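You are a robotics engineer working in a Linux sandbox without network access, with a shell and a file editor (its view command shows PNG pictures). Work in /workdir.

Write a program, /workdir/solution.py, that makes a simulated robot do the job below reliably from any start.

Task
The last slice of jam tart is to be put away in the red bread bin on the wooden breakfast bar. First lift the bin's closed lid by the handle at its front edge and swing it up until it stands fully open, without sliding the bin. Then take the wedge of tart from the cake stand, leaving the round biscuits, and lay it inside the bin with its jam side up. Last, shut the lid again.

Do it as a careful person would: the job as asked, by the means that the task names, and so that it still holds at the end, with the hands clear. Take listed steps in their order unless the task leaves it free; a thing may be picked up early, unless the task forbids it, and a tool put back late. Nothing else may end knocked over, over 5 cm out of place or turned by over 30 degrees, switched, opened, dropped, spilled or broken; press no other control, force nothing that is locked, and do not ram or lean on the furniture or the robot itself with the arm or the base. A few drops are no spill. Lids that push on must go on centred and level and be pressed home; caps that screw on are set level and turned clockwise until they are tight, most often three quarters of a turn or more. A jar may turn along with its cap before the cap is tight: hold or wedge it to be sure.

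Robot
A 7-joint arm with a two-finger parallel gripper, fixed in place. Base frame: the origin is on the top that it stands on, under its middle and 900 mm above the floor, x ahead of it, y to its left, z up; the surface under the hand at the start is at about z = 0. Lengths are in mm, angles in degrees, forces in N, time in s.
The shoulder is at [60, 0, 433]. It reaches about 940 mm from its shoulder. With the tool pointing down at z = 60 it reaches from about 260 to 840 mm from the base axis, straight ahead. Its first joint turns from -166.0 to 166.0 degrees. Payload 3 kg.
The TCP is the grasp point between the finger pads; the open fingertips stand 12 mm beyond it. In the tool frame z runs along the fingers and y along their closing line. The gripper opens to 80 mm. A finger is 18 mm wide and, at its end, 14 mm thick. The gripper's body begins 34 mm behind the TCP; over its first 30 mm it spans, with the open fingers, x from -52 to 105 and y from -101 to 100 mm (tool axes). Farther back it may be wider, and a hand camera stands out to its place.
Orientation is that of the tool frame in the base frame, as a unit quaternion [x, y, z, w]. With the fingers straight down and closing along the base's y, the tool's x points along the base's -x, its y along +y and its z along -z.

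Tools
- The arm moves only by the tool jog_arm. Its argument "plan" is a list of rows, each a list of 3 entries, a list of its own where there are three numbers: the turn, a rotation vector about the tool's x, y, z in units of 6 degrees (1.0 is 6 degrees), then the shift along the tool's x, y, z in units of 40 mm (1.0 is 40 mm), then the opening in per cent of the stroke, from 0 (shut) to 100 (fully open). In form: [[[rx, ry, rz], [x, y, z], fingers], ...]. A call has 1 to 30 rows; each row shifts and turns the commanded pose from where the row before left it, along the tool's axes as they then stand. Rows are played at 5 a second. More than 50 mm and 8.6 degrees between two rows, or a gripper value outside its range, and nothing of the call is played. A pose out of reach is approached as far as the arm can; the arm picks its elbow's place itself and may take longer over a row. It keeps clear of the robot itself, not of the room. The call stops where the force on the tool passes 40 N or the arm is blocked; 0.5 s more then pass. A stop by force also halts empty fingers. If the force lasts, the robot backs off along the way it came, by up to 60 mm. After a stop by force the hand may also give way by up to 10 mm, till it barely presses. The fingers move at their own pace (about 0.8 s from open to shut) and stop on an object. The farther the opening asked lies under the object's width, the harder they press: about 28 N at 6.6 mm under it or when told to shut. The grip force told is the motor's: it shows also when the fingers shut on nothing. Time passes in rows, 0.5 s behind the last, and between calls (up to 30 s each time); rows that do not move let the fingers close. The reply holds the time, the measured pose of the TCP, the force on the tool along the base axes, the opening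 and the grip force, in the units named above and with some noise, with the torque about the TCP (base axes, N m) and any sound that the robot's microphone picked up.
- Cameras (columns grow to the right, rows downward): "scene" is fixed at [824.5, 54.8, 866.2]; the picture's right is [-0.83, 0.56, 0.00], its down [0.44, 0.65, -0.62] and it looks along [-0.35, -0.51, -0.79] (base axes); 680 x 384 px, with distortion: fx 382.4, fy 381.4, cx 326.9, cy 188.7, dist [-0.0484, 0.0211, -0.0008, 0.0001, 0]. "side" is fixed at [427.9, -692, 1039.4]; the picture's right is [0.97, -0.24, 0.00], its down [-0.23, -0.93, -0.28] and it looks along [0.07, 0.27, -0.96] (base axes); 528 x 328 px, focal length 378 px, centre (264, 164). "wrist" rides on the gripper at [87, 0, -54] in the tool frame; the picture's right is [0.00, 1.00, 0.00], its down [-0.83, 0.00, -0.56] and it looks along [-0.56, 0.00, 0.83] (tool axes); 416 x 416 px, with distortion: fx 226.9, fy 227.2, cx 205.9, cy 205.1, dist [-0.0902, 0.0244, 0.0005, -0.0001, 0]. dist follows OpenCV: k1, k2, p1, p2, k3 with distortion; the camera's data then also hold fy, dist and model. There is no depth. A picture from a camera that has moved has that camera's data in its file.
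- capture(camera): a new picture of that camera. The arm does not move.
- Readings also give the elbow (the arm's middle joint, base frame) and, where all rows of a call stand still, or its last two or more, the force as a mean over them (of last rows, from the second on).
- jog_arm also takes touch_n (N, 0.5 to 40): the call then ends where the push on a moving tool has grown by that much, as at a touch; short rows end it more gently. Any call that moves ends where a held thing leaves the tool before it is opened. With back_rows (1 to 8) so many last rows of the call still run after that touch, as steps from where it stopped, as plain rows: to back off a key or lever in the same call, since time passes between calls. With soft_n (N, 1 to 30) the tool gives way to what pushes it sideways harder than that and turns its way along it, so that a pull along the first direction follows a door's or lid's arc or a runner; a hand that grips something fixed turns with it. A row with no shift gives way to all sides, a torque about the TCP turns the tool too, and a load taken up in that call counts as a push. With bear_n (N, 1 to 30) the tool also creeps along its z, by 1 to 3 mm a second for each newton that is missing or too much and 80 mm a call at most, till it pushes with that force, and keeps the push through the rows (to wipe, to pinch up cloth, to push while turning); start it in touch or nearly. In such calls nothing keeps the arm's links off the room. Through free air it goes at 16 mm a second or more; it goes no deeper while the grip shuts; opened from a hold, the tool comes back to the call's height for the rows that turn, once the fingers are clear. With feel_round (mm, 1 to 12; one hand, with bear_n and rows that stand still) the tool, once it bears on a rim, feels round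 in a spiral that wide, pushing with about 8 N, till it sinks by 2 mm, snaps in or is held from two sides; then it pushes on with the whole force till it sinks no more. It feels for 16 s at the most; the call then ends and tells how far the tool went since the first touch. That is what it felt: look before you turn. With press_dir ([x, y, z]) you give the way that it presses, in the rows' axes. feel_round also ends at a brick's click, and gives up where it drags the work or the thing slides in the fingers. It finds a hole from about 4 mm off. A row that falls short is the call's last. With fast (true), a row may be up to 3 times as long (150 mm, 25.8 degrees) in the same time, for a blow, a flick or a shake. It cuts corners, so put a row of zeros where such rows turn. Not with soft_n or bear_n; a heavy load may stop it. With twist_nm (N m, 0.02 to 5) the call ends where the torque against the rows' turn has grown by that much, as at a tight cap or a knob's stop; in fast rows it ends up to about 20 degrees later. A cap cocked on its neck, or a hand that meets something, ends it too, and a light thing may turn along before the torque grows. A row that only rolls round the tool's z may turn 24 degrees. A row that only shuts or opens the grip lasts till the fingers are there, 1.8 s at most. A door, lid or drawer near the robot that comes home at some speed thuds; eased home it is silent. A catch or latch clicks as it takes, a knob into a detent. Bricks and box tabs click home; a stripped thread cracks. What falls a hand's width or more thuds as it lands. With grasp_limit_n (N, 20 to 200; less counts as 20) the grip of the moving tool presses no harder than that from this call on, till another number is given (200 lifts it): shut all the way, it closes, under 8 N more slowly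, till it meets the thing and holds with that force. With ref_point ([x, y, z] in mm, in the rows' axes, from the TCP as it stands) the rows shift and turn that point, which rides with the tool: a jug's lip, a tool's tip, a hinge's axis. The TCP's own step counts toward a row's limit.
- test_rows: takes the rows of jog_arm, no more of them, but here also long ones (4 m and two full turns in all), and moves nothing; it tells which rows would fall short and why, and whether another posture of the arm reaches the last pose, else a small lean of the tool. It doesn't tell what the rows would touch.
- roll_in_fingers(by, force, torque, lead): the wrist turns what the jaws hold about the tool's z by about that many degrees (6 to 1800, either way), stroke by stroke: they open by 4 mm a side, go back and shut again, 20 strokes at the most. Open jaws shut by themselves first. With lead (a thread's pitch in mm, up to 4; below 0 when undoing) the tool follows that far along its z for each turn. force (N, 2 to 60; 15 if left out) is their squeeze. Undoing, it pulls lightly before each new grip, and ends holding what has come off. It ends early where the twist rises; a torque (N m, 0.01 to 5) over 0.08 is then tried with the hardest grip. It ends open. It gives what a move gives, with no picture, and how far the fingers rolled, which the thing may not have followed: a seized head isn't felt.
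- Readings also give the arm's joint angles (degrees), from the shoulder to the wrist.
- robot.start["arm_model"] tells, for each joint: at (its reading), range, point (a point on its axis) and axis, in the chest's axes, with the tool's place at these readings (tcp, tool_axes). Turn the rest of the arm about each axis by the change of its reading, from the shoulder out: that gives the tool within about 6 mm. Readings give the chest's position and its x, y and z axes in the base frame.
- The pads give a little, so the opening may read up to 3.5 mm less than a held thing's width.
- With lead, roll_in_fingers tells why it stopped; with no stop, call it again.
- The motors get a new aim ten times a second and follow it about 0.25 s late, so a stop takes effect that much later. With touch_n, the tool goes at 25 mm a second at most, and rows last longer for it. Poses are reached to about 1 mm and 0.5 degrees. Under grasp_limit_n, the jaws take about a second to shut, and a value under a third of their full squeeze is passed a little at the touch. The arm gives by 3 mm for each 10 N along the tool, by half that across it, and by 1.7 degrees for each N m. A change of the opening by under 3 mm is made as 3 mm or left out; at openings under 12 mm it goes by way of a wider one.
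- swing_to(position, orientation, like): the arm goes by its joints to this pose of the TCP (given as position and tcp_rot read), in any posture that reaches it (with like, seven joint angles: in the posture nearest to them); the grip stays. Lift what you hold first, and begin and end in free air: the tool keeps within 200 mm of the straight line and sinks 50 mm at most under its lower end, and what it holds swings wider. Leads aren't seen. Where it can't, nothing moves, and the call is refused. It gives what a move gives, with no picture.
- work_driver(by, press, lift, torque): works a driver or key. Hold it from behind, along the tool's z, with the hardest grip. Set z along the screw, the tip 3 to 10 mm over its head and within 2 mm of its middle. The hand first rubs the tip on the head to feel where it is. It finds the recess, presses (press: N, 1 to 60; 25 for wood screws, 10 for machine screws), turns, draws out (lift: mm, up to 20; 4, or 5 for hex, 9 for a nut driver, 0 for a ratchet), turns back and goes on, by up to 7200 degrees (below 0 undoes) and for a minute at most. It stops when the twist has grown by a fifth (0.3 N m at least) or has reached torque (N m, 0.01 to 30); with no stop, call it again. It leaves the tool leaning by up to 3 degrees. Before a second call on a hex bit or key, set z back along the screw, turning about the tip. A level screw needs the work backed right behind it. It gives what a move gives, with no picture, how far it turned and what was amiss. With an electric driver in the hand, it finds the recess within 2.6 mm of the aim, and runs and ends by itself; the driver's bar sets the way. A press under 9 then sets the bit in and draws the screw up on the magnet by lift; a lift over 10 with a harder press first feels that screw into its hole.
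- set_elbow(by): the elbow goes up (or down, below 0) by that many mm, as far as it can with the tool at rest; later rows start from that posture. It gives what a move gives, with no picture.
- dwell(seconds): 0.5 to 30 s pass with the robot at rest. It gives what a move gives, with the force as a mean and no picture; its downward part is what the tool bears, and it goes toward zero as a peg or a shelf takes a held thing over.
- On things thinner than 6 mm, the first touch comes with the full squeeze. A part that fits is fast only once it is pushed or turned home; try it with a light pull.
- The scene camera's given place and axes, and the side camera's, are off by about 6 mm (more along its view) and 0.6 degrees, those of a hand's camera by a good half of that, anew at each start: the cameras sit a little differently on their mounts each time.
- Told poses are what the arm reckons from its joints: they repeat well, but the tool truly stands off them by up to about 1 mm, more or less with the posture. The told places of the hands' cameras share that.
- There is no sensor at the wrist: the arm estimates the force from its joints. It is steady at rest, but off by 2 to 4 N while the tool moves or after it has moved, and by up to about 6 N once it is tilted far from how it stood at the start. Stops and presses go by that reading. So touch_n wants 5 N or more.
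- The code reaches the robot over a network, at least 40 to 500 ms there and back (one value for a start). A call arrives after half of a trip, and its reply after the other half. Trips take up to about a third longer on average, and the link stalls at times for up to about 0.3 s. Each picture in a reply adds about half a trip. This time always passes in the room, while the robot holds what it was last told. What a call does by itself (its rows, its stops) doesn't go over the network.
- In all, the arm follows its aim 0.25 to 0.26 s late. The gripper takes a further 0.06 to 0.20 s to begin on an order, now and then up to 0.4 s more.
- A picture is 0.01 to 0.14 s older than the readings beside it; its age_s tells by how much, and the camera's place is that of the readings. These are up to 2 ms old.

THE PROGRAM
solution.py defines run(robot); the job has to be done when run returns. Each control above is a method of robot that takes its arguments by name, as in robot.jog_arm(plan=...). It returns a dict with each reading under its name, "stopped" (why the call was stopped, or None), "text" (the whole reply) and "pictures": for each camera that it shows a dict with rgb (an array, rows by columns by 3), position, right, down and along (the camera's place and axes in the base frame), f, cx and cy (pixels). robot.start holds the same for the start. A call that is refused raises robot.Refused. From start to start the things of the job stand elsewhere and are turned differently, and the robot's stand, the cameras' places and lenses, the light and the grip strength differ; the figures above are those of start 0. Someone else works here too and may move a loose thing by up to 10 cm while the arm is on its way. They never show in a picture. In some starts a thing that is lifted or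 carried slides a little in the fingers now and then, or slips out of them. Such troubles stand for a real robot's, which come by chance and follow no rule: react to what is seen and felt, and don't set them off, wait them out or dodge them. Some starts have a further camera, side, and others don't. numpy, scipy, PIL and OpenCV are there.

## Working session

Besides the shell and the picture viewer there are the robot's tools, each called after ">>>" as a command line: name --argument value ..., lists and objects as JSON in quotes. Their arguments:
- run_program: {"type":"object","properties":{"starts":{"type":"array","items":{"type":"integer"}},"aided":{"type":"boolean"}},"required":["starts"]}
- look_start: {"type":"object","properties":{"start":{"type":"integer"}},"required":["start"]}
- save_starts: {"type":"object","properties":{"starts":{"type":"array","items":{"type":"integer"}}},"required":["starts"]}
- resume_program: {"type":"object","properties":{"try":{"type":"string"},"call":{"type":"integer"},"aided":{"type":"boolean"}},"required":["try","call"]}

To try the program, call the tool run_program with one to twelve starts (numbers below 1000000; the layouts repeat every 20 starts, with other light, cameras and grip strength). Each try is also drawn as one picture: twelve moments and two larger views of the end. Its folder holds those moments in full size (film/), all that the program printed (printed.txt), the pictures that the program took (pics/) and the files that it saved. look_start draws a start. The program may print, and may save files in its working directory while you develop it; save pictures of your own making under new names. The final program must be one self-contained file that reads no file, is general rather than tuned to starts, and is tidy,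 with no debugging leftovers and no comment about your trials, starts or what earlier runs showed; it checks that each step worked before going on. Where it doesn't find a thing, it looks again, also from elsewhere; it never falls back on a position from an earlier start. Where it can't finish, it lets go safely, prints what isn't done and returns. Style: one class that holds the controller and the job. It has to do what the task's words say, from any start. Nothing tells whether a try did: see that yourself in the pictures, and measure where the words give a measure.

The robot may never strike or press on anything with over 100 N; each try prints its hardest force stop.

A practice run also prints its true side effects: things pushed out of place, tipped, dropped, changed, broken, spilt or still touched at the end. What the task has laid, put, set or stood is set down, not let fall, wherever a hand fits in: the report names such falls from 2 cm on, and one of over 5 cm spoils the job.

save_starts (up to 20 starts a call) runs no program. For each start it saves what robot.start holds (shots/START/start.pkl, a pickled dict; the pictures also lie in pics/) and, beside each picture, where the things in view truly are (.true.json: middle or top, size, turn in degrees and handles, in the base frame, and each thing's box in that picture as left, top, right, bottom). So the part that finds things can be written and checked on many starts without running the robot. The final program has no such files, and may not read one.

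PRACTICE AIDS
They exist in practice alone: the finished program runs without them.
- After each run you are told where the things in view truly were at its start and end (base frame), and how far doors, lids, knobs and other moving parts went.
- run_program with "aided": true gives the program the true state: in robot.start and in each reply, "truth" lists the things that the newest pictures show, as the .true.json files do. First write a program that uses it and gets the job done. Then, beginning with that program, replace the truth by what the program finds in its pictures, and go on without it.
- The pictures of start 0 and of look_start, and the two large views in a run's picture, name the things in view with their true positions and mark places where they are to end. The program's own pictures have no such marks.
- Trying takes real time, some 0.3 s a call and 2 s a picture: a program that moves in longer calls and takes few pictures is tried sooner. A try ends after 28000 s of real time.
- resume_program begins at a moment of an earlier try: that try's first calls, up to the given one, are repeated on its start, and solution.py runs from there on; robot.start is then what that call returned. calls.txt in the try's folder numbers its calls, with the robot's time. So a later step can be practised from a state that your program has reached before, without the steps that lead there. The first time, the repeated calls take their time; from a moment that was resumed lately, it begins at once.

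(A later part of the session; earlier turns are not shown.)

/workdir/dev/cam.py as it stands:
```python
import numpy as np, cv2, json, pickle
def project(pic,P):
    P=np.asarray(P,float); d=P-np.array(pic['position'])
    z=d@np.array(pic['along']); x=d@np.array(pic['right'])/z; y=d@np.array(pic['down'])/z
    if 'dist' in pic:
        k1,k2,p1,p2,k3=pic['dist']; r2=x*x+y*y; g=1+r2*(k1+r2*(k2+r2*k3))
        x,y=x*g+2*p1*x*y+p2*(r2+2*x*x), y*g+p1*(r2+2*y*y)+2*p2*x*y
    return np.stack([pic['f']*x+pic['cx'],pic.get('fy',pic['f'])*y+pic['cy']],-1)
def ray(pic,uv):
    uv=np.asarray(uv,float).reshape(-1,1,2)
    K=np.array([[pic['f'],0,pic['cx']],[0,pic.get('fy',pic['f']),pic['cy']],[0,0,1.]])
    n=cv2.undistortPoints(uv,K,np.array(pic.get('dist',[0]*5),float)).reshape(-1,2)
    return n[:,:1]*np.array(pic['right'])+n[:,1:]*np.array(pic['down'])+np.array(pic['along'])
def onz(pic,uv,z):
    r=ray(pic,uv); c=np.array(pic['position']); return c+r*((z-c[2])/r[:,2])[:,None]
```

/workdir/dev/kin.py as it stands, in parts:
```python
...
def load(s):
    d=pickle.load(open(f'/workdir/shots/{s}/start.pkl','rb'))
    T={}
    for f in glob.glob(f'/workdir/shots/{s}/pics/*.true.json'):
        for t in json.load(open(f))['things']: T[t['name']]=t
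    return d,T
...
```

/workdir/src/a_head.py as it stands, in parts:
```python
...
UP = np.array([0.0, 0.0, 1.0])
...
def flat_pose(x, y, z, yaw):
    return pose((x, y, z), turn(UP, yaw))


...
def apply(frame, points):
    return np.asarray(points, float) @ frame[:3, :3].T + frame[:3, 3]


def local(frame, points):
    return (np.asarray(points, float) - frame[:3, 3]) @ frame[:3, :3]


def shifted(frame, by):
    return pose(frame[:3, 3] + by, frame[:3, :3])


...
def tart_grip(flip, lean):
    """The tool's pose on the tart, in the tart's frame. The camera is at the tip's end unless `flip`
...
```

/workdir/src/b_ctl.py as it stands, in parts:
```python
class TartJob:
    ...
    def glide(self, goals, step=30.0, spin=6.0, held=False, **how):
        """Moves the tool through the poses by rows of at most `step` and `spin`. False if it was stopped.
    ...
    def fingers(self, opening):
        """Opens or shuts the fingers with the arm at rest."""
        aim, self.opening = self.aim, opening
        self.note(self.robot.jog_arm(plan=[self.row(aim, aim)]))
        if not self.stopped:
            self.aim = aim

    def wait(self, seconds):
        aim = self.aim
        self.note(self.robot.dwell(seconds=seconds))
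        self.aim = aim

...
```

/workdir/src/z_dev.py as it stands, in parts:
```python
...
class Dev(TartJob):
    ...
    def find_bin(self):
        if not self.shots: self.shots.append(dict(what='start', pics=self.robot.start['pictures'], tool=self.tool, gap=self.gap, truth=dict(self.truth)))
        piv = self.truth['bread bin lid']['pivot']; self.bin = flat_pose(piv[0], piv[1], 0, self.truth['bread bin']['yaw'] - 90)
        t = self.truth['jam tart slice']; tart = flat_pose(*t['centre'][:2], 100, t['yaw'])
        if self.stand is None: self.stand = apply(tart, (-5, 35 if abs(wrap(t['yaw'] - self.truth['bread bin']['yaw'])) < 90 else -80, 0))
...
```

```bash
cd /workdir && for s in 2 6 8 12 16 18; do echo "== $s"; grep -v '^arc\|^at handle\|^shut' runs/016_start$s/log.txt | sed 's/  */ /g; s/stopped in row/SR/; s/: the force on the tool changed.*e as / touch /' | cut -c1-150; done
```

```text
== 2
hold [-1 54 56 12 0] F [0. 2.5 0.9] 80.1/0.2 [ 75 29 12 122 109 13 -29] 
end False [ 1.6 0.4 239. ] F [1.1 0.3 2.7] 8.2/20.0 [ 95 59 -10 66 48 29 48] SR 17: the force on the tool changed by as much lid 78.0
swing True [-2.8 -1. 4.5 -0.1 -4.4 -0.2 1.8] None
grip -1.0 32.0 [ 58. 105. 245. 120.] F [-0.1 1.7 1.7] 80.1/0.1 [ 67 67 -11 53 -24 46 -106] 
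at tart [-0.2 0.6 0.1] 43.4 F [-1.1 0.1 1.5] 54.1/0.2 
40.7 40.6/0.1 40.6/0.5 40.6/1.0 40.6/0.6 40.6/0.1 40.6/0.5 40.6/0.4
39.7 40.3/1.3 40.1/1.0 40.1/0.8 40.1/1.1 40.1/1.0 40.1/0.6 40.1/1.2
carry F [0.4 1.9 0.3] 40.1/0.9 tart [-2.8 0.6 7.3] tilt 0
carry F [0. 3.7 0.1] 40.1/0.9 tart [-2.7 1.1 7. ] tilt 0
carry F [-0.2 0.9 1.2] 40.1/1.1 tart [-3.3 0.7 7.2] tilt 0
carry F [ 0.4 -0.3 0.3] 40.1/0.8 tart [-2.7 0.2 7.4] tilt 0
carry F [0.2 2.3 0. ] 40.1/1.7 tart [-2.3 0.9 7.3] tilt 0
out F [-2.7 3.3 -0.1] 58.1/0.0 [109 53 -34 110 -60 -10 -82] tart [ 15.7 -107.9 85.9] tilt 0
hold [-1 49 48 12 0] F [ 2.1 3.3 -2.4] 58.1/0.0 [93 34 -8 95 65 21 25] 
end False [201.1 1. 73.1] F [-1.2 1.4 2.4] 8.0/19.6 [ 84 51 5 100 127 17 -45] SR 20: the force on the tool changed by as much lid -0.0
== 6
hold [-1 49 48 12 25] F [-0.4 0.5 -3.2] 80.1/0.0 [-66 10 -30 158 54 54 -64] 
end False [ 1.4 26.3 238.1] F [-2.2 0. -5.6] 7.9/22.7 [-41 -1 -3 156 84 39 -39] SR 15: the force on the tool changed by as much lid 78.0
grip 1.0 12.0 [108. 105. 245. 120.] F [-1. -2.2 -0.5] 79.6/0.0 [-97 46 29 95 -34 35 22] 
descent stop F [-1.5 -1.1 0.1] 53.7/0.1 SR 6: the force on the tool changed by as much a 
at tart [ 0. -0.3 -0.5] 43.6 F [-1.6 -0.4 -0.7] 53.7/0.1 
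40.9 41.4/1.3 41.1/0.7 41.1/0.7 41.1/1.4 41.1/1.1 41.1/0.8 41.1/0.9
carry F [-1.6 -1.7 -2.4] 41.1/1.3 tart [ 4.6 -0.9 5.4] tilt 0
carry stopped F [-0.8 0.2 -2. ] 40.9/0.3 SR 4: the held thing left the tool; the commande 
carry F [-0.5 -1.8 -1.7] 40.9/0.7 tart [ 5. -0.7 11.5] tilt 8
carry F [-0.5 0.2 -2.1] 40.9/1.1 tart [ 4.9 -0.7 11.3] tilt 8
carry F [-0.9 -1.6 -2.1] 40.9/0.7 tart [ 5.8 -0.5 11.4] tilt 8
carry F [ 0. 1.7 -2.4] 40.9/0.9 tart [ 3.5 -0.8 6. ] tilt 0
out F [-1.9 0.7 -0.7] 57.9/0.0 [-124 31 30 158 -76 4 -45] tart [-104.4 15.9 86.1] tilt 0
swing True [-4.2 -2.1 4. -0.2 1.4 2.8 -0.9] None
hold [-1 49 48 12 25] F [-1.2 1. -3.7] 57.9/0.1 [-114 -32 48 159 72 75 -33] 
end False [202. 24.9 74.9] F [-3.1 5.9 -0.7] 7.9/23.3 [-126 37 40 157 59 19 -68] SR 14: the force on the tool changed by as much lid -0.0
== 8
hold [ 1 54 56 12 0] F [ 0.2 -0.4 -1.4] 79.9/0.1 [ 36 22 24 137 -104 33 32] 
end False [ 0.7 0.4 238.1] F [ 2. -4.2 0.5] 8.1/24.1 [ 31 46 24 91 -75 34 -19] SR 18: the force on the tool changed by as much lid 78.0
grip 1.0 -12.0 [ 86. 85. 245. 120.] F [ 2.6 0. -1.8] 79.9/0.1 [ -7 46 26 90 -40 48 -92] 
at tart [-0. 0.5 0.2] 43.5 F [ 4. 0.2 -0.5] 54.0/0.0 
40.8 35.9/11.7 40.0/1.8 41.1/0.2 41.1/0.0 41.1/0.2 41.1/0.0 40.3/0.0
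39.8 35.1/12.4 40.3/1.6 40.3/1.3 40.3/1.7 40.3/1.8 40.3/1.5 40.3/2.3
carry F [ 0.5 -0.8 -2.7] 40.0/1.8 tart [ 3.6 0.4 14.1] tilt 16
carry F [ 1.3 1.2 -0.1] 39.6/0.0 tart [ 70.8 99.7 146.8] tilt 180
carry F [ 1.4 1.6 -0.5] 39.6/0.2 tart [ 3.2 299.6 83.6] tilt 180
carry F [ 0.8 0.4 -1.2] 39.6/0.0 tart [-162. 351.9 17.8] tilt 180
carry F [ 0.1 -0.2 -2.1] 39.6/0.0 tart [-159.6 351.5 4.7] tilt 180
out F [-0.5 0. -2.2] 58.5/0.1 [ 11 42 31 125 -79 22 -100] tart [ 0.1 299.7 98.4] tilt 180
hold [ 1 54 56 0 0] F [ 2.8 -0.5 -1.6] 58.5/0.0 [ 18 25 33 113 -58 21 -32] 
end False [201.9 -0.6 74.9] F [ 1.1 5. -2. ] 7.8/23.8 [ 30 45 20 117 -137 23 47] SR 20: the force on the tool changed by as much lid -0.0
== 12
hold [ 1 54 48 12 0] F [-1.2 -0.2 2.5] 79.9/0.1 [ 12 42 -41 118 -51 4 -3] 
end False [ 1.1 -1.6 238.2] F [-1.8 4.5 2.3] 7.9/29.7 [-28 71 -10 46 -30 30 -44] SR 19: the force on the tool changed by as much lid 78.0
grip 1.0 12.0 [ 48. 105. 245. 120.] F [-0.2 -1.3 0.5] 79.9/0.0 [-62 56 -5 66 -8 52 66] 
descent stop F [-0.5 -0.7 1.5] 54.1/0.1 SR 5: the force on the tool changed by as much a 
at tart [-0.6 -1.2 -0.3] 43.2 F [-0.9 -0.9 0.7] 54.1/0.1 
40.5 40.3/6.8 41.2/1.2 40.9/1.4 40.9/0.9 40.9/0.9 40.9/1.3 40.9/1.6
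carry F [ 0.6 -1. -0.8] 40.9/0.7 tart [ 6.1 -0.1 9.7] tilt 14
carry stopped F [-1.2 -1.6 1.4] 40.6/0.1 SR 17: the held thing left the tool; the command 
carry F [-1. -1.9 1.2] 40.6/0.0 tart [-114.7 -78.8 132.9] tilt 0
carry F [-1.8 -1.3 1.5] 40.6/0.0 tart [-156.3 -273.3 93.4] tilt 0
carry F [ 0.3 -0.7 1.3] 40.6/0.1 tart [ -77.1 -385.3 47.7] tilt 0
carry F [-0.4 -0.1 0.7] 40.6/0.1 tart [ -78.3 -387. 31.7] tilt 0
out F [ 0.6 -1.4 1.3] 57.8/0.0 [-34 48 0 100 -20 25 67] tart [-156.6 -271.6 108. ] tilt 0
hold [-1 54 48 0 0] F [-1.7 -0.5 2.8] 57.8/0.0 [ -4 46 -33 90 27 11 93] 
end False [201. 1.1 73.9] F [ 0.1 -2.8 2.9] 7.9/30.0 [-14 60 -11 101 32 -16 87] SR 18: the force on the tool changed by as much lid -0.0
== 16
swing True [ 5.7 2.1 -4.5 0.5 -3.1 -2.5 2.7] None
hold [-1 49 48 12 0] F [-1.9 -0.1 0.5] 79.9/0.0 [-104 15 12 148 56 47 -52] 
end False [ 2.3 1.3 237.8] F [-3.7 -0.8 -0.4] 8.1/19.6 [-86 15 35 139 74 32 -30] SR 17: the force on the tool changed by as much lid 78.0
swing True [ 2.9 -1.2 -4.4 0.3 4.7 -1.3 -1.7] None
grip 1.0 12.0 [ 76. 85. 245. 120.] F [-0.8 0.4 -1.2] 79.9/0.2 [-93 57 25 73 -30 44 19] 
descent stop F [-0.9 0.1 0. ] 53.6/0.1 SR 6: the force on the tool changed by as much a 
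at tart [ 0.2 -1.6 2.7] 43.7 F [-1.1 -0.3 3.3] 53.6/0.0 
41.0 41.4/2.0 41.1/0.9 41.1/1.5 41.1/0.7 41.1/0.5 41.1/1.3 41.1/0.5
carry stopped F [-0.2 0.1 -0.8] 41.1/1.1 SR 1: the held thing left the tool; the commande 
carry F [ 0.1 -0.3 -1.6] 41.1/1.2 tart [ 4.6 -0.3 4.6] tilt 0
carry F [ 0.3 -0.9 -2. ] 41.1/0.6 tart [ 4.7 -0.6 5.6] tilt 1
carry F [-0.1 -1.2 -0.2] 41.1/1.3 tart [ 4.3 -0.9 4.9] tilt 1
carry F [-2.3 0.2 -0.3] 41.1/1.1 tart [ 4.5 -0.9 5. ] tilt 0
carry F [-0.8 -0.3 -0.4] 41.1/1.1 tart [ 4.8 -1.3 4.9] tilt 0
out F [ 0.2 0.1 -1.1] 58.1/0.1 [-114 35 27 145 -62 4 -17] tart [-101.8 69.2 86.8] tilt 0
hold [-1 54 56 0 0] F [-1.5 -0.5 -1. ] 58.1/0.1 [-103 -19 48 151 71 42 -15] 
end False [201.7 -0.3 74. ] F [-0.5 4.4 0.9] 8.1/20.4 [-112 38 37 143 102 13 -90] SR 17: the force on the tool changed by as much lid -0.0
== 18
swing False [ -3.2 47.2 -0.2 -25.2 -15.1 -23.5 -2.9] None
hold [-1 49 56 24 25] F [ 2. -0.9 1.1] 80.0/0.0 [-74 18 -27 147 43 64 -58] 
end False [ 0.9 26.1 237.6] F [ 0. -0.9 -3.5] 8.2/20.6 [-49 0 -5 153 61 48 -22] SR 24: the force on the tool changed by as much lid 78.0
swing True [ 2.4 -1.1 -3.1 0.3 3.6 -1.3 -1.9] None
grip 1.0 12.0 [112. 105. 245. 120.] F [2.2 0.9 0.3] 80.0/0.0 [-104 46 26 93 -32 35 20] 
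at tart [-0. 1.4 -0.5] 43.5 F [ 0.6 -0.4 -0.3] 54.0/0.0 
40.8 41.0/2.4 40.7/0.8 40.5/0.9 40.5/1.1 40.5/1.9 40.5/1.4 40.5/1.1
carry stopped F [ 0.6 -0.2 -1.1] 40.5/1.2 SR 1: the held thing left the tool; the commande 
carry F [ 0.6 -1.1 -0.1] 40.5/1.4 tart [ 6.1 -1.4 7.5] tilt 9
carry F [ 0. -0.8 -2.2] 40.5/1.2 tart [ 6.8 -1.6 7.5] tilt 9
carry F [ 2.6 0.1 -1.3] 40.5/1.3 tart [ 6.9 -0.4 8. ] tilt 9
carry F [-0.5 -0.3 -1.1] 40.5/1.6 tart [ 7.3 -0.9 7.9] tilt 9
carry F [1.1 0.5 1. ] 40.7/0.7 tart [ 6.1 -0.9 4.7] tilt 0
out F [ 0.2 -1.3 -0.2] 58.5/0.2 [-131 30 28 159 -79 4 -46] tart [-99.8 13.7 85.4] tilt 0
hold [-1 49 56 24 25] F [ 1.8 0.2 -1.4] 58.5/0.0 [-78 -12 8 149 44 66 -15] 
end False [202.4 25.5 75.1] F [ 0.8 -1.3 0.3] 8.2/21.1 [-87 30 0 151 59 46 -65] SR 17: the force on the tool changed by as much lid -0.0
```

```bash
cd /workdir && cat > dev/ortho.py <<'EOF'
import sys; sys.path.insert(0,'/workdir/dev')
import pickle,cv2,numpy as np
from cam import project
exec(open('/workdir/src/a_head.py').read())
def tartpose(s):
    t=s['truth']['jam tart slice']; return flat_pose(*t['centre'][:2],t['foot_top_z'][0],t['yaw'])
def ortho(pic,F,z,k=6,xr=(-66,66),yr=(-42,42)):
    X,Y=np.meshgrid(np.arange(xr[0]*k,xr[1]*k)/k,-np.arange(yr[0]*k,yr[1]*k)/k)
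    uv=project(pic,apply(F,np.stack([X,Y,X*0+z],-1))).astype(np.float32)
    im=cv2.remap(np.ascontiguousarray(pic['rgb'][...,::-1]),uv[...,0],uv[...,1],cv2.INTER_CUBIC)
    for x in range(-60,61,10):
        for y in range(-40,41,10): cv2.circle(im,((x-xr[0])*k,(-y-yr[0])*k),2 if x and y else 3,(255,255,0) if x and y else (0,255,0),-1)
    return im
if __name__=='__main__':
    out=[]
    for run,i,z in (('016_start2',7,13),('016_start2',8,13),('016_start8',7,13),('016_start6',6,13)):
        s=pickle.load(open(f'/workdir/runs/{run}/shots.pkl','rb'))[i]; F=tartpose(s); print(local(F,s['pic']['position']).round())
        out.append(ortho(s['pic'],F,z))
    cv2.imwrite('/workdir/dev/a.png',np.vstack([np.hstack(out[:2]),np.hstack(out[2:])]))
EOF
python3 dev/ortho.py
```

```text
[ 71.  17. 158.]
[ 45.   0. 132.]
[-66.  -1. 135.]
[-92.  -1. 139.]
```

View /workdir/dev/a.png

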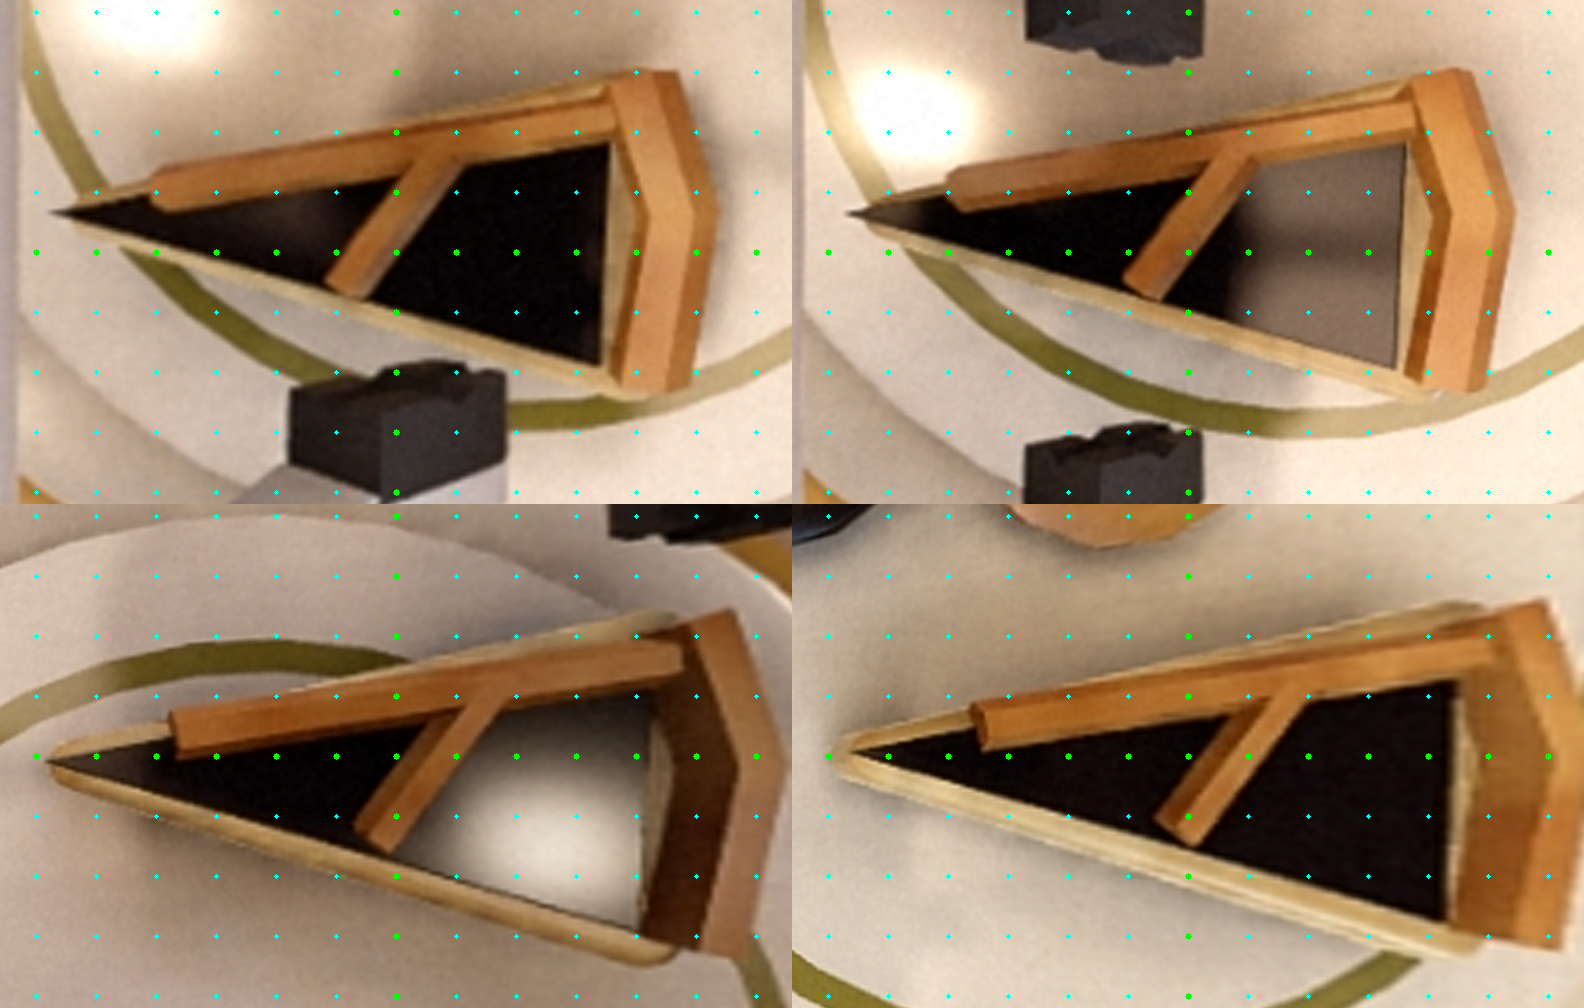

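```bash
cd /workdir && for r in runs/00[5-9]_* runs/01[0-3]_*; do echo "== $r"; grep -v '^ *err\|err \[' $r/printed.txt | sed 's/  */ /g' | cut -c1-230 | head -14; done
```

```text
== runs/005_start0
(45,) t 19.2 gap 45.4 f 0.8 F [0.0, 0.5, 0.6] [([382.0, -659.0, 109.0], -117.0)]
 dwell t 20.4 gap 45.4 f 0.5 F [-0.2, 0.5, 0.6] [([382.0, -659.0, 109.0], -117.0)]
 dwell t 21.7 gap 45.4 f 0.6 F [-0.2, 0.6, 0.6] [([382.0, -659.0, 109.0], -117.0)]
(42,) t 22.9 gap 36.7 f 12.7 F [-0.1, 0.5, 0.5] stopped in row 1: the held thing left the tool; [([382.0, -659.0, 109.0], -118.0)]
 dwell t 24.1 gap 42.1 f 1.1 F [-0.1, 0.7, 0.6] [([382.0, -659.0, 109.0], -117.0)]
 dwell t 25.3 gap 42.1 f 2.0 F [0.0, 0.7, 0.7] [([382.0, -659.0, 109.0], -117.0)]
(39,) t 26.6 gap 34.2 f 14.6 F [-0.1, 0.6, 0.6] stopped in row 1: the held thing left the tool; [([382.0, -659.0, 109.0], -118.0)]
 dwell t 27.8 gap 39.2 f 1.6 F [0.1, 0.8, 0.5] [([382.0, -659.0, 109.0], -118.0)]
 dwell t 29.0 gap 39.2 f 2.5 F [0.1, 0.8, 0.6] [([382.0, -659.0, 109.0], -118.0)]
(52,) t 30.1 gap 52.6 f 0.0 F [0.0, 0.7, 0.5] [([382.0, -659.0, 109.0], -118.0)]
(41,) t 31.2 gap 40.7 f 3.0 F [-0.1, 0.5, 0.7] [([382.0, -659.0, 109.0], -118.0)]
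 dwell t 32.4 gap 40.0 f 1.6 F [-0.2, 0.5, 0.8] [([382.0, -659.0, 109.0], -118.0)]
 dwell t 33.6 gap 40.0 f 0.9 F [-0.1, 0.6, 0.8] [([382.0, -659.0, 109.0], -118.0)]
(52,) t 34.7 gap 52.2 f 0.0 F [0.0, 0.7, 0.6] [([382.0, -659.0, 109.0], -118.0)]
== runs/006_start0
(39.5,) t 19.40 gap 40.0 f 6.2 
Traceback (most recent call last):
 File "solution.py", line 7, in run
 g(39.5,dz=-0.1); c(10)
 ~^^^^
 File "solution.py", line 6, in c
 print(' ',' '.join(f"{l['clock']:.2f}:{l['finger_gap']}/{l['finger_force']}" for l in L))
 ~~~~~~~~^^^^^^^^^^^^^^^^^^^^^^^^^^^^^^^^^^^^^^^^^^^^^^^^^^^^^^^^^^^^^^^^^^^^^^
 File "solution.py", line 6, in <genexpr>
 print(' ',' '.join(f"{l['clock']:.2f}:{l['finger_gap']}/{l['finger_force']}" for l in L))
== runs/007_start0
46.5 46.1/0.2 46.4/0.4 46.1/0.5 46.1/0.7 | 50.0/0.1
46 46.4/1.1 46.4/0.7 46.4/0.3 46.4/0.9 | 49.3/0.0
45.5 45.7/1.2 45.7/0.8 45.4/0.0 45.7/0.8 | 49.7/0.0
45 45.0/0.9! 44.6/1.4 44.6/0.6 44.6/0.9 | 49.0/0.0
44.5 43.6/1.5! 43.6/1.2 43.6/1.8 43.6/1.7 | 47.5/0.1
44 43.9/1.5! 43.9/1.5 43.9/1.0 43.9/1.4 | 47.9/0.0
43.5 43.6/1.6! 43.6/1.3 43.2/1.2 43.6/1.9 | 47.5/0.1
43 42.8/2.0! 42.5/2.2 42.5/1.7 42.5/2.8 | 46.4/0.0
42.5 37.1/12.4! 42.8/1.3 42.8/0.8 42.8/0.9 | 46.1/0.1
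42 42.1/2.3 42.1/1.7 42.1/1.2 42.1/1.7 | 46.1/0.2
41.5 42.1/3.2 41.8/2.5 41.8/1.6 41.8/2.5 | 45.0/1.2
41 36.0/13.0! 41.4/1.5 41.4/1.5 41.4/1.4 | 44.6/0.0
40.5 35.6/13.1! 41.0/2.1 41.0/1.6 41.0/1.6 | 44.3/0.6
40 34.9/13.2! 40.7/1.7 40.3/2.2 40.3/1.6 | 43.6/0.2
== runs/008_start0
43.7 1 (0, 0, 0) (0, 0, 0) 43.9/2.1 [376.7, -670.1, 113.8] [-0.2, 0.6, 0.6] [(array([12.3, -0.2, 4.8]), -117.0, 0)] 
 43.6/1.2
 43.6/1.3
43.7 4 (0, 0, -4) (0, 0, 0) 43.6/1.6! [376.7, -669.9, 117.2] [0.6, 0.7, -0.4] [(array([11.2, 0.3, 6.2]), -117.0, 2)] stopped in row 1: th
 43.6/0.7
43.7 4 (0, 0, -10) (0, 0, 0) 43.2/0.1 [377.1, -670.1, 157.0] [0.9, -0.8, -1.1] [(array([ 0.1, -0. , 31. ]), -116.0, 23)] 
 43.2/0.1
43.7 6 (0, 15, 0) (0, 0, 0) 43.2/0.0 [446.5, -704.2, 157.1] [1.5, -1.0, -0.7] [(array([ -3.7, -77. , 48.2]), -113.0, 0)] 
43.7 6 (0, -15, 0) (0, 0, 0) 43.2/0.1 [365.8, -664.2, 157.3] [1.2, 0.1, -0.2] [(array([-3.3, 13.2, 48.3]), -113.0, 0)] 
43.7 3 (0, 30, 0) (0, 0, 0) 43.2/0.0 [446.0, -704.1, 157.2] [1.0, 0.1, 0.8] [(array([ -3.5, -76.3, 48.5]), -113.0, 0)] 
43.7 3 (0, -30, 0) (0, 0, 0) 43.2/0.0 [365.6, -664.0, 157.5] [1.1, 0.6, -0.3] [(array([-3.4, 13.2, 48.5]), -113.0, 0)] 
43.7 3 (30, 0, 0) (0, 0, 0) 43.2/0.0 [405.2, -584.7, 156.9] [0.7, 0.4, -0.4] [(array([-92. , 13.7, 47.8]), -113.0, 0)] 
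43.7 3 (-30, 0, 0) (0, 0, 0) 43.2/0.0 [366.5, -664.6, 157.8] [1.4, 0.4, -1.0] [(array([-3.3, 12.3, 48.8]), -113.0, 0)] 
43.7 8 (0, 0, 0) (0, 0, 6) 43.2/0.1 [366.3, -663.7, 157.4] [0.5, 0.5, -0.4] [(array([ 6.8, 11.6, 48.4]), -113.0, 0)] 
== runs/009_start0
47.9/0.0 47.9/0.1
45 39.2/10.3 | 44.7 44.7 45.0 45.1 44.7 38.7 44.7 45.0 45.1 | 45.0/0.5 45.0/1.3
41.8 42.1/3.4 | 41.7 41.7 41.4 41.7 41.4 41.4 41.7 41.4 41.7 | 41.8/2.7 41.8/2.9
38.6 40.0/5.1 | 39.8 39.8 39.8 39.8 39.8 39.8 39.8 39.8 39.8 | 40.0/5.2 40.0/5.2
35.4 37.1/8.5 | 36.8 36.5 36.5 36.8 36.8 36.5 36.8 36.8 36.8 | 37.1/8.6 37.1/9.0
51.8/0.1
46 46.1/0.1 46.1/0.0 | 50.0/0.0
45 41.0/15.1 45.4/1.1 | 48.6/0.1
44 44.3/1.1 43.9/1.0 | 48.2/0.1
43 42.8/2.9 42.5/2.2 | 47.5/0.1
42 42.5/2.7 42.5/1.8 | 46.4/0.0
== runs/010_start0
limit 20 51.8/0.0
 46 46.1/0.1 | 45.8 46.2 45.8 45.8 45.2 45.5 45.5 | 46.1/0.0
 42.8 37.4/12.0! | 42.1 42.8 42.8 42.1 42.5 | 42.8/1.3
 39.6 38.2/1.8! | 39.4 40.1 39.5 40.1 39.8 | 40.0/1.7
limit 20 51.8/0.2
 45 45.0/0.0 | 44.7 44.4 44.4 44.4 44.7 44.3 44.7 | 45.0/0.0
 41.8 41.0/1.0! | 40.6 40.6 40.6 40.6 40.6 | 41.0/1.6
 38.6 39.2/3.2 | 39.0 39.4 39.4 39.4 39.4 | 38.9/2.9
limit 20 51.8/0.1
 44 45.0/0.1 | 44.3 44.3 44.3 44.4 44.3 44.3 44.3 | 45.0/0.0
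 40.8 41.0/2.8 | 40.9 40.2 40.5 40.5 40.5 | 40.7/1.7
limit 20 51.8/0.0
 43 44.6/0.1 | 44.7 44.7 44.7 44.7 44.7 44.7 44.7 | 44.6/0.1
 39.8 40.7/2.5 | 40.5 40.5 40.2 40.2 40.5 | 40.3/1.8
== runs/011_start0
0 38.9/2.2 38.9/7.3 39.6/2.1 38.9/1.6
0.8 39.2/2.3!4: 39.2/1.8 39.2/1.7 39.2/1.4
1.6 40.7/1.9 40.3/1.2 40.3/1.0 40.3/1.4
2.4 41.0/1.4 41.0/1.3 40.7/0.7 40.7/0.4
0 38.5/3.5 38.2/3.0 38.2/2.9 38.2/2.9
0.8 34.2/12.6!4: 40.0/2.0 40.0/1.4 40.0/1.2
1.6 40.3/1.6 40.3/1.2 40.3/1.5 40.3/1.4
2.4 40.3/1.7!4: 40.0/1.4 40.0/1.8 40.0/1.8
0 33.8/13.9!4: 39.2/2.2 39.2/1.0 39.2/2.2
0.8 39.6/2.2 39.2/1.4 39.2/1.8 39.2/1.7
1.6 40.7/1.7 40.3/0.7 40.7/0.9 40.3/1.0
2.4 41.0/1.8 41.0/0.3 41.0/1.1 41.0/1.1
== runs/012_start11
off 6 s 5.0 W 43.6 o 38.6 [7. 0.9 8.6] tilt 0
34.3/11.1! 35.4/13.0 39.2/1.1 38.9/1.7
 38.9/1.2 [6.1 0.4 4.2] tilt 0; 38.9/1.7 [ 6. -0.2 5.1] tilt 0; 38.9/1.4 [6.6 0.2 4.2] tilt 0; 38.9/1.4 [ 5.8 -0.1 4.8] tilt 0;38.9/0.7 [ 5.9 -0.2 4.7] tilt 0
== runs/012_start111
off 6 s 5.0 W 43.6 o 38.6 [ 6.7 -0.6 8.9] tilt 0
37.8/2.2! 37.8/3.1 37.8/2.6 37.8/2.8
 37.8/2.3 [ 5.6 -0.4 5.1] tilt 0; 37.8/2.7 [ 6. -0.5 5.6] tilt 0; 37.8/2.2 [ 5.3 -0.1 4.7] tilt 0; 37.8/2.7 [ 5.4 -0.4 4.7] tilt 0;37.8/2.6 [ 5.4 -0.3 5.5] tilt 0
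== runs/012_start31
off 6 s 5.0 W 43.6 o 38.6 [ 32. -14. 14.9] tilt 0
40.1/2.8 40.1/2.9 40.1/3.1 40.1/2.7
 38.9/0.0 [31.9 -8.5 18.9] tilt 0; 38.9/0.0 [31.4 -8.5 22.3] tilt 0; 38.9/0.1 [32. -8.6 26.7] tilt 0; 38.9/0.1 [32. -8.8 30.6] tilt 0;38.9/0.0 [32. -8.7 30.5] tilt 0
== runs/012_start51
off 6 s 5.0 W 43.6 o 38.6 [5.5 0.7 4.2] tilt 0
39.0/2.2 38.8/2.3 38.8/2.3 38.8/1.8
 38.8/1.9 [ 5.3 -0.5 3.5] tilt 0; 38.8/2.2 [ 5.4 -0.6 4.4] tilt 0; 38.8/2.5 [ 5.4 -0.4 3.5] tilt 0; 38.8/1.5 [ 5.2 -0.5 4. ] tilt 0;38.8/1.6 [ 5.2 -0.7 4.1] tilt 0
== runs/012_start71
off 6 s 5.0 W 43.6 o 38.6 [7.1 0.3 5. ] tilt 0
32.6/15.4! 38.4/0.6 38.4/1.1 38.4/1.1
 38.4/1.3 [ 6.7 -0.6 5.8] tilt 0; 38.4/1.4 [ 6.4 -0.5 4.7] tilt 0; 38.4/1.1 [ 6.7 -0.4 5.9] tilt 0; 38.4/1.8 [ 6.6 -0.5 6.2] tilt 0;38.4/1.0 [ 6.6 -0.6 6. ] tilt 0
== runs/012_start91
off 6 s 5.0 W 43.6 o 38.6 [ 33.7 -12.6 16.1] tilt 0
39.6/4.9 39.6/4.7 39.6/4.4 39.6/5.3
 38.4/0.4 [32. -3. 16.6] tilt 0; 38.1/0.1 [32.5 -3.1 17.5] tilt 0; 38.1/0.1 [32.9 -2.8 18.8] tilt 0; 38.1/0.0 [32.9 -2.8 23.1] tilt 0;38.1/0.1 [33. -2.8 23.1] tilt 0
== runs/013_start71
42.6/0.0 [292.4, -575.0, 113.3] None ['mean force', 'fingers rolled', 'strokes']
12.8
position: [292.4, -575.0, 113.3]
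tcp_rot: [0.543, 0.84, -0.001, -0.001]
ft_force: [1.4, -0.8, 0.3]
mean force: [1.27, -0.87, 0.24]
moment: [0.02, 0.19, -0.03]
finger_gap: 42.6
finger_force: 0.0
joint angles: [-35.8, 48.9, -32.5, 106.4, 41.7, 37.3, -28.1]
elbow: [263.9, -202.1, 587.9]
chest position: [0.0, -0.2, 433.0]
chest axes: [[1.0, 0.0, 0.0], [0.0, 1.0, 0.0], [0.0, 0.0, 1.0]]
fingers rolled: -8.0
```

```bash
cd /workdir && cat > dev/exp_bal.py <<'EOF'

def run(robot):
    global GRIP_AT
    j = Dev(robot); j.find_bin()
    def tart():
        t = j.truth['jam tart slice']; return flat_pose(*t['centre'][:2], 100, t['yaw'])
    def state():
        t = j.truth['jam tart slice']; z = j.tool[2, 3]
        return f"[t{t['tilt']} lo{t['foot_top_z'][0]-z:.0f} hi{t['foot_top_z'][1]-z:.0f} f{j.squeeze}]"
    rng = np.random.default_rng(int(robot.start['pictures']['wrist']['cx'] * 1000))
    lean = rng.choice([0, 12])
    j.glide([shifted(tart() @ tart_grip(1, lean), 250 * UP)]); j.opening = 52
    extra = 0
    for at in rng.permutation([5, 8, 10, 12, 14, 17]):
        GRIP_AT = at; g = tart_grip(1, lean)
        for h in (60, 30, 0, 0): j.glide([shifted(tart() @ g, h * UP)], step=15)
        err = local(tart(), j.tool[:3, 3]) - g[:3, 3]
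        W = 43.5 + 0.536 * (at + err[0] - 15); out = f'lean {lean} at {at + err[0]:.1f} W {W:.1f}:'
        for s in (3, 4, 5, 6):
            j.fingers(W - s); tr = [(j.gap, j.squeeze)]; bang = bool(j.stopped)
            for _ in range(3): j.wait(0.5); tr.append((j.gap, j.squeeze))
            f = np.mean([b for a, b in tr[1:]]); out += f" s{s} {tr[0][0]}/{tr[0][1]}{'!' if bang else ''} {tr[-1][0]}/{f:.1f}"
            if f > 0.8: break
            j.fingers(j.opening + 3.3)
        p = j.tool
        for goal, step in ((shifted(p, 24 * UP), 4), (shifted(p, 24 * UP + 25 * p[:3, 1]), 10), (shifted(p, 24 * UP), 10)):
            for _ in range(3):
                if j.glide([goal], step=step): break
            out += ' ' + state()
        j.wait(3); out += ' ' + state(); print(out)
        if j.squeeze > 0.3 or j.truth['jam tart slice']['centre'][2] > 112:
            for _ in range(3):
                if j.glide([p], step=4): break
        j.fingers(52); j.glide([shifted(j.tool, 40 * UP)])
EOF
cat src/a_head.py src/b_ctl.py src/c_plan.py src/e_job.py src/z_dev.py dev/exp_bal.py > solution.py && python3 -c "import solution"
```

```text
(no output)
```

>>> run_program --starts '[11,51,71,111]' --aided true

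```text
start 11: the program ran to its end; ended at 148 s after 94 calls; force stops 2, the hardest at 45 N; side effects: none; picture: runs/017_start11/film.png
truly, at the start (base frame, mm): bread bin lid middle [347.0, -133.0, 136.0], turned to -0.0 degrees (shut 0.0, open 78.0); jam tart slice middle [291.0, -569.0, 109.0], turned -74.0 degrees; bread bin middle [414.0, -134.0, 113.0], turned -91.0 degrees
truly, at the end (base frame, mm): bread bin lid middle [347.0, -133.0, 136.0], turned to -0.0 degrees (shut 0.0, open 78.0); jam tart slice middle [316.0, -566.0, 109.0], turned -73.0 degrees; bread bin middle [414.0, -134.0, 113.0], turned -91.0 degrees; chocolate chip biscuit middle [356.0, -541.0, 105.0], turned -97.0 degrees; cake stand middle [335.0, -548.0, 63.0], turned -86.0 degrees; cocoa biscuit middle [392.0, -594.0, 106.0], turned -106.0 degrees; dipped biscuit middle [338.0, -487.0, 106.0], turned -106.0 degrees; dipped biscuit middle [371.0, -491.0, 113.0], turned -110.0 degrees; calculator middle [-51.0, -558.0, 7.0], turned -78.0 degrees; olive wood board middle [17.0, -830.0, 7.0], turned -86.0 degrees
truly, parts that move: bread bin lid turns from 0 (shut) to 78 (open) degrees: -0 at the start, -0 to -0 on the way, -0 at the end
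lean 0 at 14.6 W 43.3: s3 40.7/1.6 40.5/1.0 [t0 lo-14 hi4 f1.2] [t0 lo-13 hi4 f1.5] [t0 lo-13 hi4 f0.6] [t0 lo-13 hi4 f1.4]
lean 0 at 5.2 W 38.3: s3 35.4/2.1 35.0/1.3 [t0 lo-14 hi4 f1.6] [t0 lo-14 hi3 f0.7] [t0 lo-14 hi4 f1.7] [t0 lo-14 hi3 f1.4]
lean 0 at 7.6 W 39.5: s3 37.0/1.5 36.7/2.1 [t0 lo-14 hi3 f1.3] [t0 lo-13 hi4 f1.3] [t0 lo-14 hi4 f1.9] [t0 lo-13 hi4 f1.6]
lean 0 at 11.0 W 41.3: s3 38.9/2.6 38.1/1.1 [t0 lo-14 hi3 f1.6] [t0 lo-14 hi2 f0.9] [t0 lo-14 hi3 f1.7] [t0 lo-14 hi3 f1.2]
lean 0 at 17.2 W 44.7: s3 41.8/6.7 42.0/6.2 [t0 lo-14 hi4 f1.5] [t0 lo-36 hi-20 f0.0] [t0 lo-36 hi-19 f0.0] [t0 lo-36 hi-19 f0.0]
lean 0 at 14.1 W 43.0: s3 40.5/3.0 39.6/1.7 [t0 lo-23 hi-6 f1.8] [t0 lo-23 hi-5 f1.9] [t0 lo-23 hi-5 f1.4] [t0 lo-23 hi-5 f1.8]

start 51: the program ran to its end; ended at 149 s after 113 calls; force stops 0; side effects: none; picture: runs/017_start51/film.png
truly, at the start (base frame, mm): bread bin lid middle [347.0, -133.0, 136.0], turned to -0.0 degrees (shut 0.0, open 78.0); jam tart slice middle [291.0, -569.0, 109.0], turned -74.0 degrees; bread bin middle [414.0, -134.0, 113.0], turned -91.0 degrees
truly, at the end (base frame, mm): bread bin lid middle [347.0, -133.0, 136.0], turned to -0.0 degrees (shut 0.0, open 78.0); jam tart slice middle [288.0, -573.0, 109.0], turned -76.0 degrees; bread bin middle [414.0, -134.0, 113.0], turned -91.0 degrees; chocolate chip biscuit middle [358.0, -549.0, 106.0], turned -109.0 degrees; cake stand middle [334.0, -548.0, 63.0], turned -86.0 degrees; dipped biscuit middle [338.0, -487.0, 106.0], turned -106.0 degrees; cocoa biscuit middle [392.0, -595.0, 106.0], turned -106.0 degrees; dipped biscuit middle [380.0, -497.0, 112.0], turned -124.0 degrees; hard cheese piece middle [28.0, -764.0, 25.0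], turned -74.0 degrees; calculator divide key middle [-29.0, -591.0, 16.0], slid to -0.0 (shut 0.0, open 3.0); calculator middle [-51.0, -558.0, 7.0], turned -78.0 degrees; hard cheese piece middle [1.0, -809.0, 25.0], turned -74.0 degrees; hard cheese piece middle [34.0, -850.0, 25.0], turned -76.0 degrees; olive wood board middle [17.0, -830.0, 7.0], turned -86.0 degrees
truly, parts that move: bread bin lid turns from 0 (shut) to 78 (open) degrees: -0 at the start, -0 to -0 on the way, -0 at the end; calculator divide key slides from 0 (shut) to 3 (open) mm: -0 at the start, -0 to -0 on the way, -0 at the end
lean 0 at 14.0 W 43.0: s3 40.5/0.7! 40.1/0.6 s4 38.4/2.0! 38.4/1.3 [t0 lo-12 hi5 f1.7] [t0 lo-12 hi5 f1.6] [t0 lo-13 hi4 f1.8] [t0 lo-13 hi4 f0.8]
lean 0 at 4.3 W 37.8: s3 34.6/2.6 34.2/1.3 [t0 lo-13 hi4 f1.2] [t0 lo-14 hi3 f1.7] [t0 lo-14 hi3 f1.7] [t0 lo-14 hi4 f1.7]
lean 0 at 8.5 W 40.0: s3 31.7/2.6! 37.2/0.4 s4 35.0/2.7! 34.8/2.2 [t0 lo-13 hi4 f2.3] [t0 lo-14 hi3 f2.3] [t0 lo-13 hi4 f1.7] [t0 lo-13 hi4 f2.3]
lean 0 at 9.8 W 40.7: s3 37.2/2.7 36.9/1.3 [t0 lo-14 hi3 f1.3] [t0 lo-14 hi3 f1.5] [t0 lo-13 hi4 f1.4] [t0 lo-13 hi4 f1.5]
lean 0 at 16.3 W 44.2: s3 41.2/1.0 41.0/0.6 s4 34.2/11.3! 40.1/2.4 [t13 lo-30 hi11 f1.3] [t14 lo-32 hi12 f0.7] [t14 lo-32 hi12 f0.8] [t14 lo-32 hi12 f0.5]
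lean 0 at 11.2 W 41.5: s3 38.4/1.4! 38.4/0.8 s4 36.9/1.8! 36.9/1.3 [t0 lo-13 hi4 f1.5] [t0 lo-14 hi4 f1.2] [t0 lo-14 hi4 f1.3] [t0 lo-14 hi3 f1.5]

start 71: the program ran to its end; ended at 129 s after 89 calls; force stops 1, the hardest at 40 N; side effects: none; picture: runs/017_start71/film.png
truly, at the start (base frame, mm): bread bin lid middle [347.0, -133.0, 136.0], turned to -0.0 degrees (shut 0.0, open 78.0); jam tart slice middle [291.0, -569.0, 109.0], turned -74.0 degrees; bread bin middle [414.0, -134.0, 113.0], turned -91.0 degrees; dipped biscuit middle [338.0, -487.0, 106.0], turned -106.0 degrees; dipped biscuit middle [364.0, -506.0, 117.0], turned -105.0 degrees; chocolate chip biscuit middle [354.0, -545.0, 106.0], turned -106.0 degrees
truly, at the end (base frame, mm): bread bin lid middle [347.0, -133.0, 136.0], turned to -0.0 degrees (shut 0.0, open 78.0); jam tart slice middle [286.0, -577.0, 109.0], turned -73.0 degrees; bread bin middle [414.0, -134.0, 113.0], turned -91.0 degrees; chocolate chip biscuit middle [356.0, -547.0, 106.0], turned -107.0 degrees; cake stand middle [335.0, -548.0, 63.0], turned -86.0 degrees; cocoa biscuit middle [392.0, -594.0, 106.0], turned -106.0 degrees; dipped biscuit middle [338.0, -487.0, 106.0], turned -106.0 degrees; dipped biscuit middle [373.0, -498.0, 113.0], turned -105.0 degrees; calculator divide key middle [-29.0, -591.0, 16.0], slid to -0.0 (shut 0.0, open 3.0); calculator key 9 middle [-34.0, -567.0, 16.0], slid to -0.0 (shut 0.0, open 3.0); calculator key 8 middle [-39.0, -544.0, 16.0], slid to -0.0 (shut 0.0, open 3.0); calculator key 7 middle [-44.0, -520.0, 16.0], slid to -0.0 (shut 0.0, open 3.0); calculator times key middle [-53.0, -596.0, 16.0], slid to -0.0 (shut 0.0, open 3.0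); calculator middle [-51.0, -558.0, 7.0], turned -78.0 degrees; calculator key 6 middle [-58.0, -572.0, 16.0], slid to -0.0 (shut 0.0, open 3.0); calculator key 5 middle [-63.0, -549.0, 16.0], slid to -0.0 (shut 0.0, open 3.0)
truly, parts that move: bread bin lid turns from 0 (shut) to 78 (open) degrees: -0 at the start, -0 to -0 on the way, -0 at the end; calculator divide key slides from 0 (shut) to 3 (open) mm: -0 at the start, -0 to -0 on the way, -0 at the end; calculator key 9 slides from 0 (shut) to 3 (open) mm: -0 at the start, -0 to -0 on the way, -0 at the end; calculator key 8 slides from 0 (shut) to 3 (open) mm: -0 at the start, -0 to -0 on the way, -0 at the end; calculator key 7 slides from 0 (shut) to 3 (open) mm: -0 at the start, -0 to -0 on the way, -0 at the end; calculator times key slides from 0 (shut) to 3 (open) mm: -0 at the start, -0 to -0 on the way, -0 at the end; calculator key 6 slides from 0 (shut) to 3 (open) mm: -0 at the start, -0 to -0 on the way, -0 at the end; calculator key 5 slides from 0 (shut) to 3 (open) mm: -0 at the start, -0 to -0 on the way, -0 at the end
lean 0 at 14.8 W 43.4: s3 39.4/1.5! 39.4/1.4 [t0 lo-15 hi2 f0.9] [t0 lo-15 hi2 f2.1] [t0 lo-15 hi2 f1.5] [t0 lo-15 hi2 f1.3]
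lean 0 at 5.2 W 38.2: s3 29.1/13.7! 35.5/1.1 [t0 lo-38 hi-21 f0.0] [t0 lo-38 hi-21 f0.0] [t0 lo-38 hi-21 f0.0] [t0 lo-38 hi-21 f0.0]
lean 0 at 8.7 W 40.1: s3 37.1/1.5 36.8/1.1 [t0 lo-14 hi3 f1.9] [t0 lo-14 hi3 f1.7] [t0 lo-14 hi3 f1.4] [t0 lo-15 hi2 f1.2]
lean 0 at 9.5 W 40.5: s3 36.2/3.2 35.8/1.4 [t0 lo-13 hi4 f1.0] [t0 lo-14 hi4 f1.2] [t0 lo-14 hi4 f1.0] [t0 lo-14 hi4 f1.1]
lean 0 at 17.1 W 44.6: s3 40.0/1.5 40.0/1.2 [t0 lo-13 hi4 f1.5] [t0 lo-14 hi3 f1.0] [t0 lo-14 hi3 f1.2] [t0 lo-13 hi4 f1.2]
lean 0 at 12.2 W 42.0: s3 37.1/1.6 38.1/7.7 [t0 lo-37 hi-20 f0.1] [t0 lo-37 hi-20 f0.1] [t0 lo-38 hi-21 f0.0] [t0 lo-37 hi-20 f0.1]

start 111: the program ran to its end; ended at 144 s after 93 calls; force stops 1, the hardest at 40 N; side effects: none; picture: runs/017_start111/film.png
truly, at the start (base frame, mm): bread bin lid middle [347.0, -133.0, 136.0], turned to -0.0 degrees (shut 0.0, open 78.0); jam tart slice middle [291.0, -569.0, 109.0], turned -74.0 degrees; bread bin middle [414.0, -134.0, 113.0], turned -91.0 degrees
truly, at the end (base frame, mm): bread bin lid middle [347.0, -133.0, 136.0], turned to -0.0 degrees (shut 0.0, open 78.0); jam tart slice middle [286.0, -573.0, 109.0], turned -74.0 degrees; bread bin middle [414.0, -134.0, 113.0], turned -91.0 degrees; chocolate chip biscuit middle [355.0, -545.0, 106.0], turned -107.0 degrees; cake stand middle [335.0, -548.0, 63.0], turned -86.0 degrees; dipped biscuit middle [365.0, -505.0, 116.0], turned -105.0 degrees; dipped biscuit middle [338.0, -487.0, 106.0], turned -106.0 degrees; cocoa biscuit middle [392.0, -594.0, 106.0], turned -106.0 degrees; calculator divide key middle [-29.0, -591.0, 16.0], slid to -0.0 (shut 0.0, open 3.0); hard cheese piece middle [28.0, -764.0, 25.0], turned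 -74.0 degrees; calculator key 9 middle [-34.0, -567.0, 16.0], slid to -0.0 (shut 0.0, open 3.0); calculator key 8 middle [-39.0, -544.0, 16.0], slid to -0.0 (shut 0.0, open 3.0); calculator key 7 middle [-44.0, -520.0, 16.0], slid to -0.0 (shut 0.0, open 3.0); calculator times key middle [-53.0, -596.0, 16.0], slid to -0.0 (shut 0.0, open 3.0); calculator middle [-51.0, -558.0, 7.0], turned -78.0 degrees; calculator key 6 middle [-58.0, -572.0, 16.0], slid to -0.0 (shut 0.0, open 3.0)
truly, parts that move: bread bin lid turns from 0 (shut) to 78 (open) degrees: -0 at the start, -0 to -0 on the way, -0 at the end; calculator divide key slides from 0 (shut) to 3 (open) mm: -0 at the start, -0 to -0 on the way, -0 at the end; calculator key 9 slides from 0 (shut) to 3 (open) mm: -0 at the start, -0 to -0 on the way, -0 at the end; calculator key 8 slides from 0 (shut) to 3 (open) mm: -0 at the start, -0 to -0 on the way, -0 at the end; calculator key 7 slides from 0 (shut) to 3 (open) mm: -0 at the start, -0 to -0 on the way, -0 at the end; calculator times key slides from 0 (shut) to 3 (open) mm: -0 at the start, -0 to -0 on the way, -0 at the end; calculator key 6 slides from 0 (shut) to 3 (open) mm: -0 at the start, -0 to -0 on the way, -0 at the end
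lean 0 at 15.3 W 43.7: s3 39.9/1.8! 39.5/1.5 [t0 lo-14 hi3 f1.2] [t0 lo-14 hi3 f1.0] [t0 lo-14 hi3 f1.7] [t0 lo-14 hi3 f1.8]
lean 0 at 4.9 W 38.1: s3 35.0/2.1 35.3/2.0 [t0 lo-13 hi4 f2.1] [t0 lo-13 hi4 f1.7] [t0 lo-13 hi4 f2.2] [t0 lo-14 hi3 f1.5]
lean 0 at 7.8 W 39.7: s3 36.8/1.9 36.8/1.8 [t0 lo-14 hi4 f1.5] [t0 lo-13 hi4 f1.8] [t0 lo-14 hi4 f1.1] [t0 lo-14 hi3 f1.7]
lean 0 at 10.5 W 41.1: s3 37.8/1.4! 37.8/1.3 [t0 lo-15 hi3 f1.4] [t0 lo-14 hi4 f1.8] [t0 lo-14 hi3 f1.3] [t0 lo-14 hi3 f1.3]
lean 0 at 17.0 W 44.6: s3 40.2/1.4! 40.2/1.8 [t0 lo-13 hi4 f1.6] [t0 lo-14 hi4 f1.7] [t0 lo-13 hi4 f1.6] [t0 lo-13 hi4 f1.7]
lean 0 at 11.2 W 41.4: s3 38.8/1.6 38.8/1.5 [t0 lo-14 hi3 f1.4] [t0 lo-14 hi3 f2.1] [t0 lo-15 hi2 f1.6] [t0 lo-14 hi3 f1.7]
```

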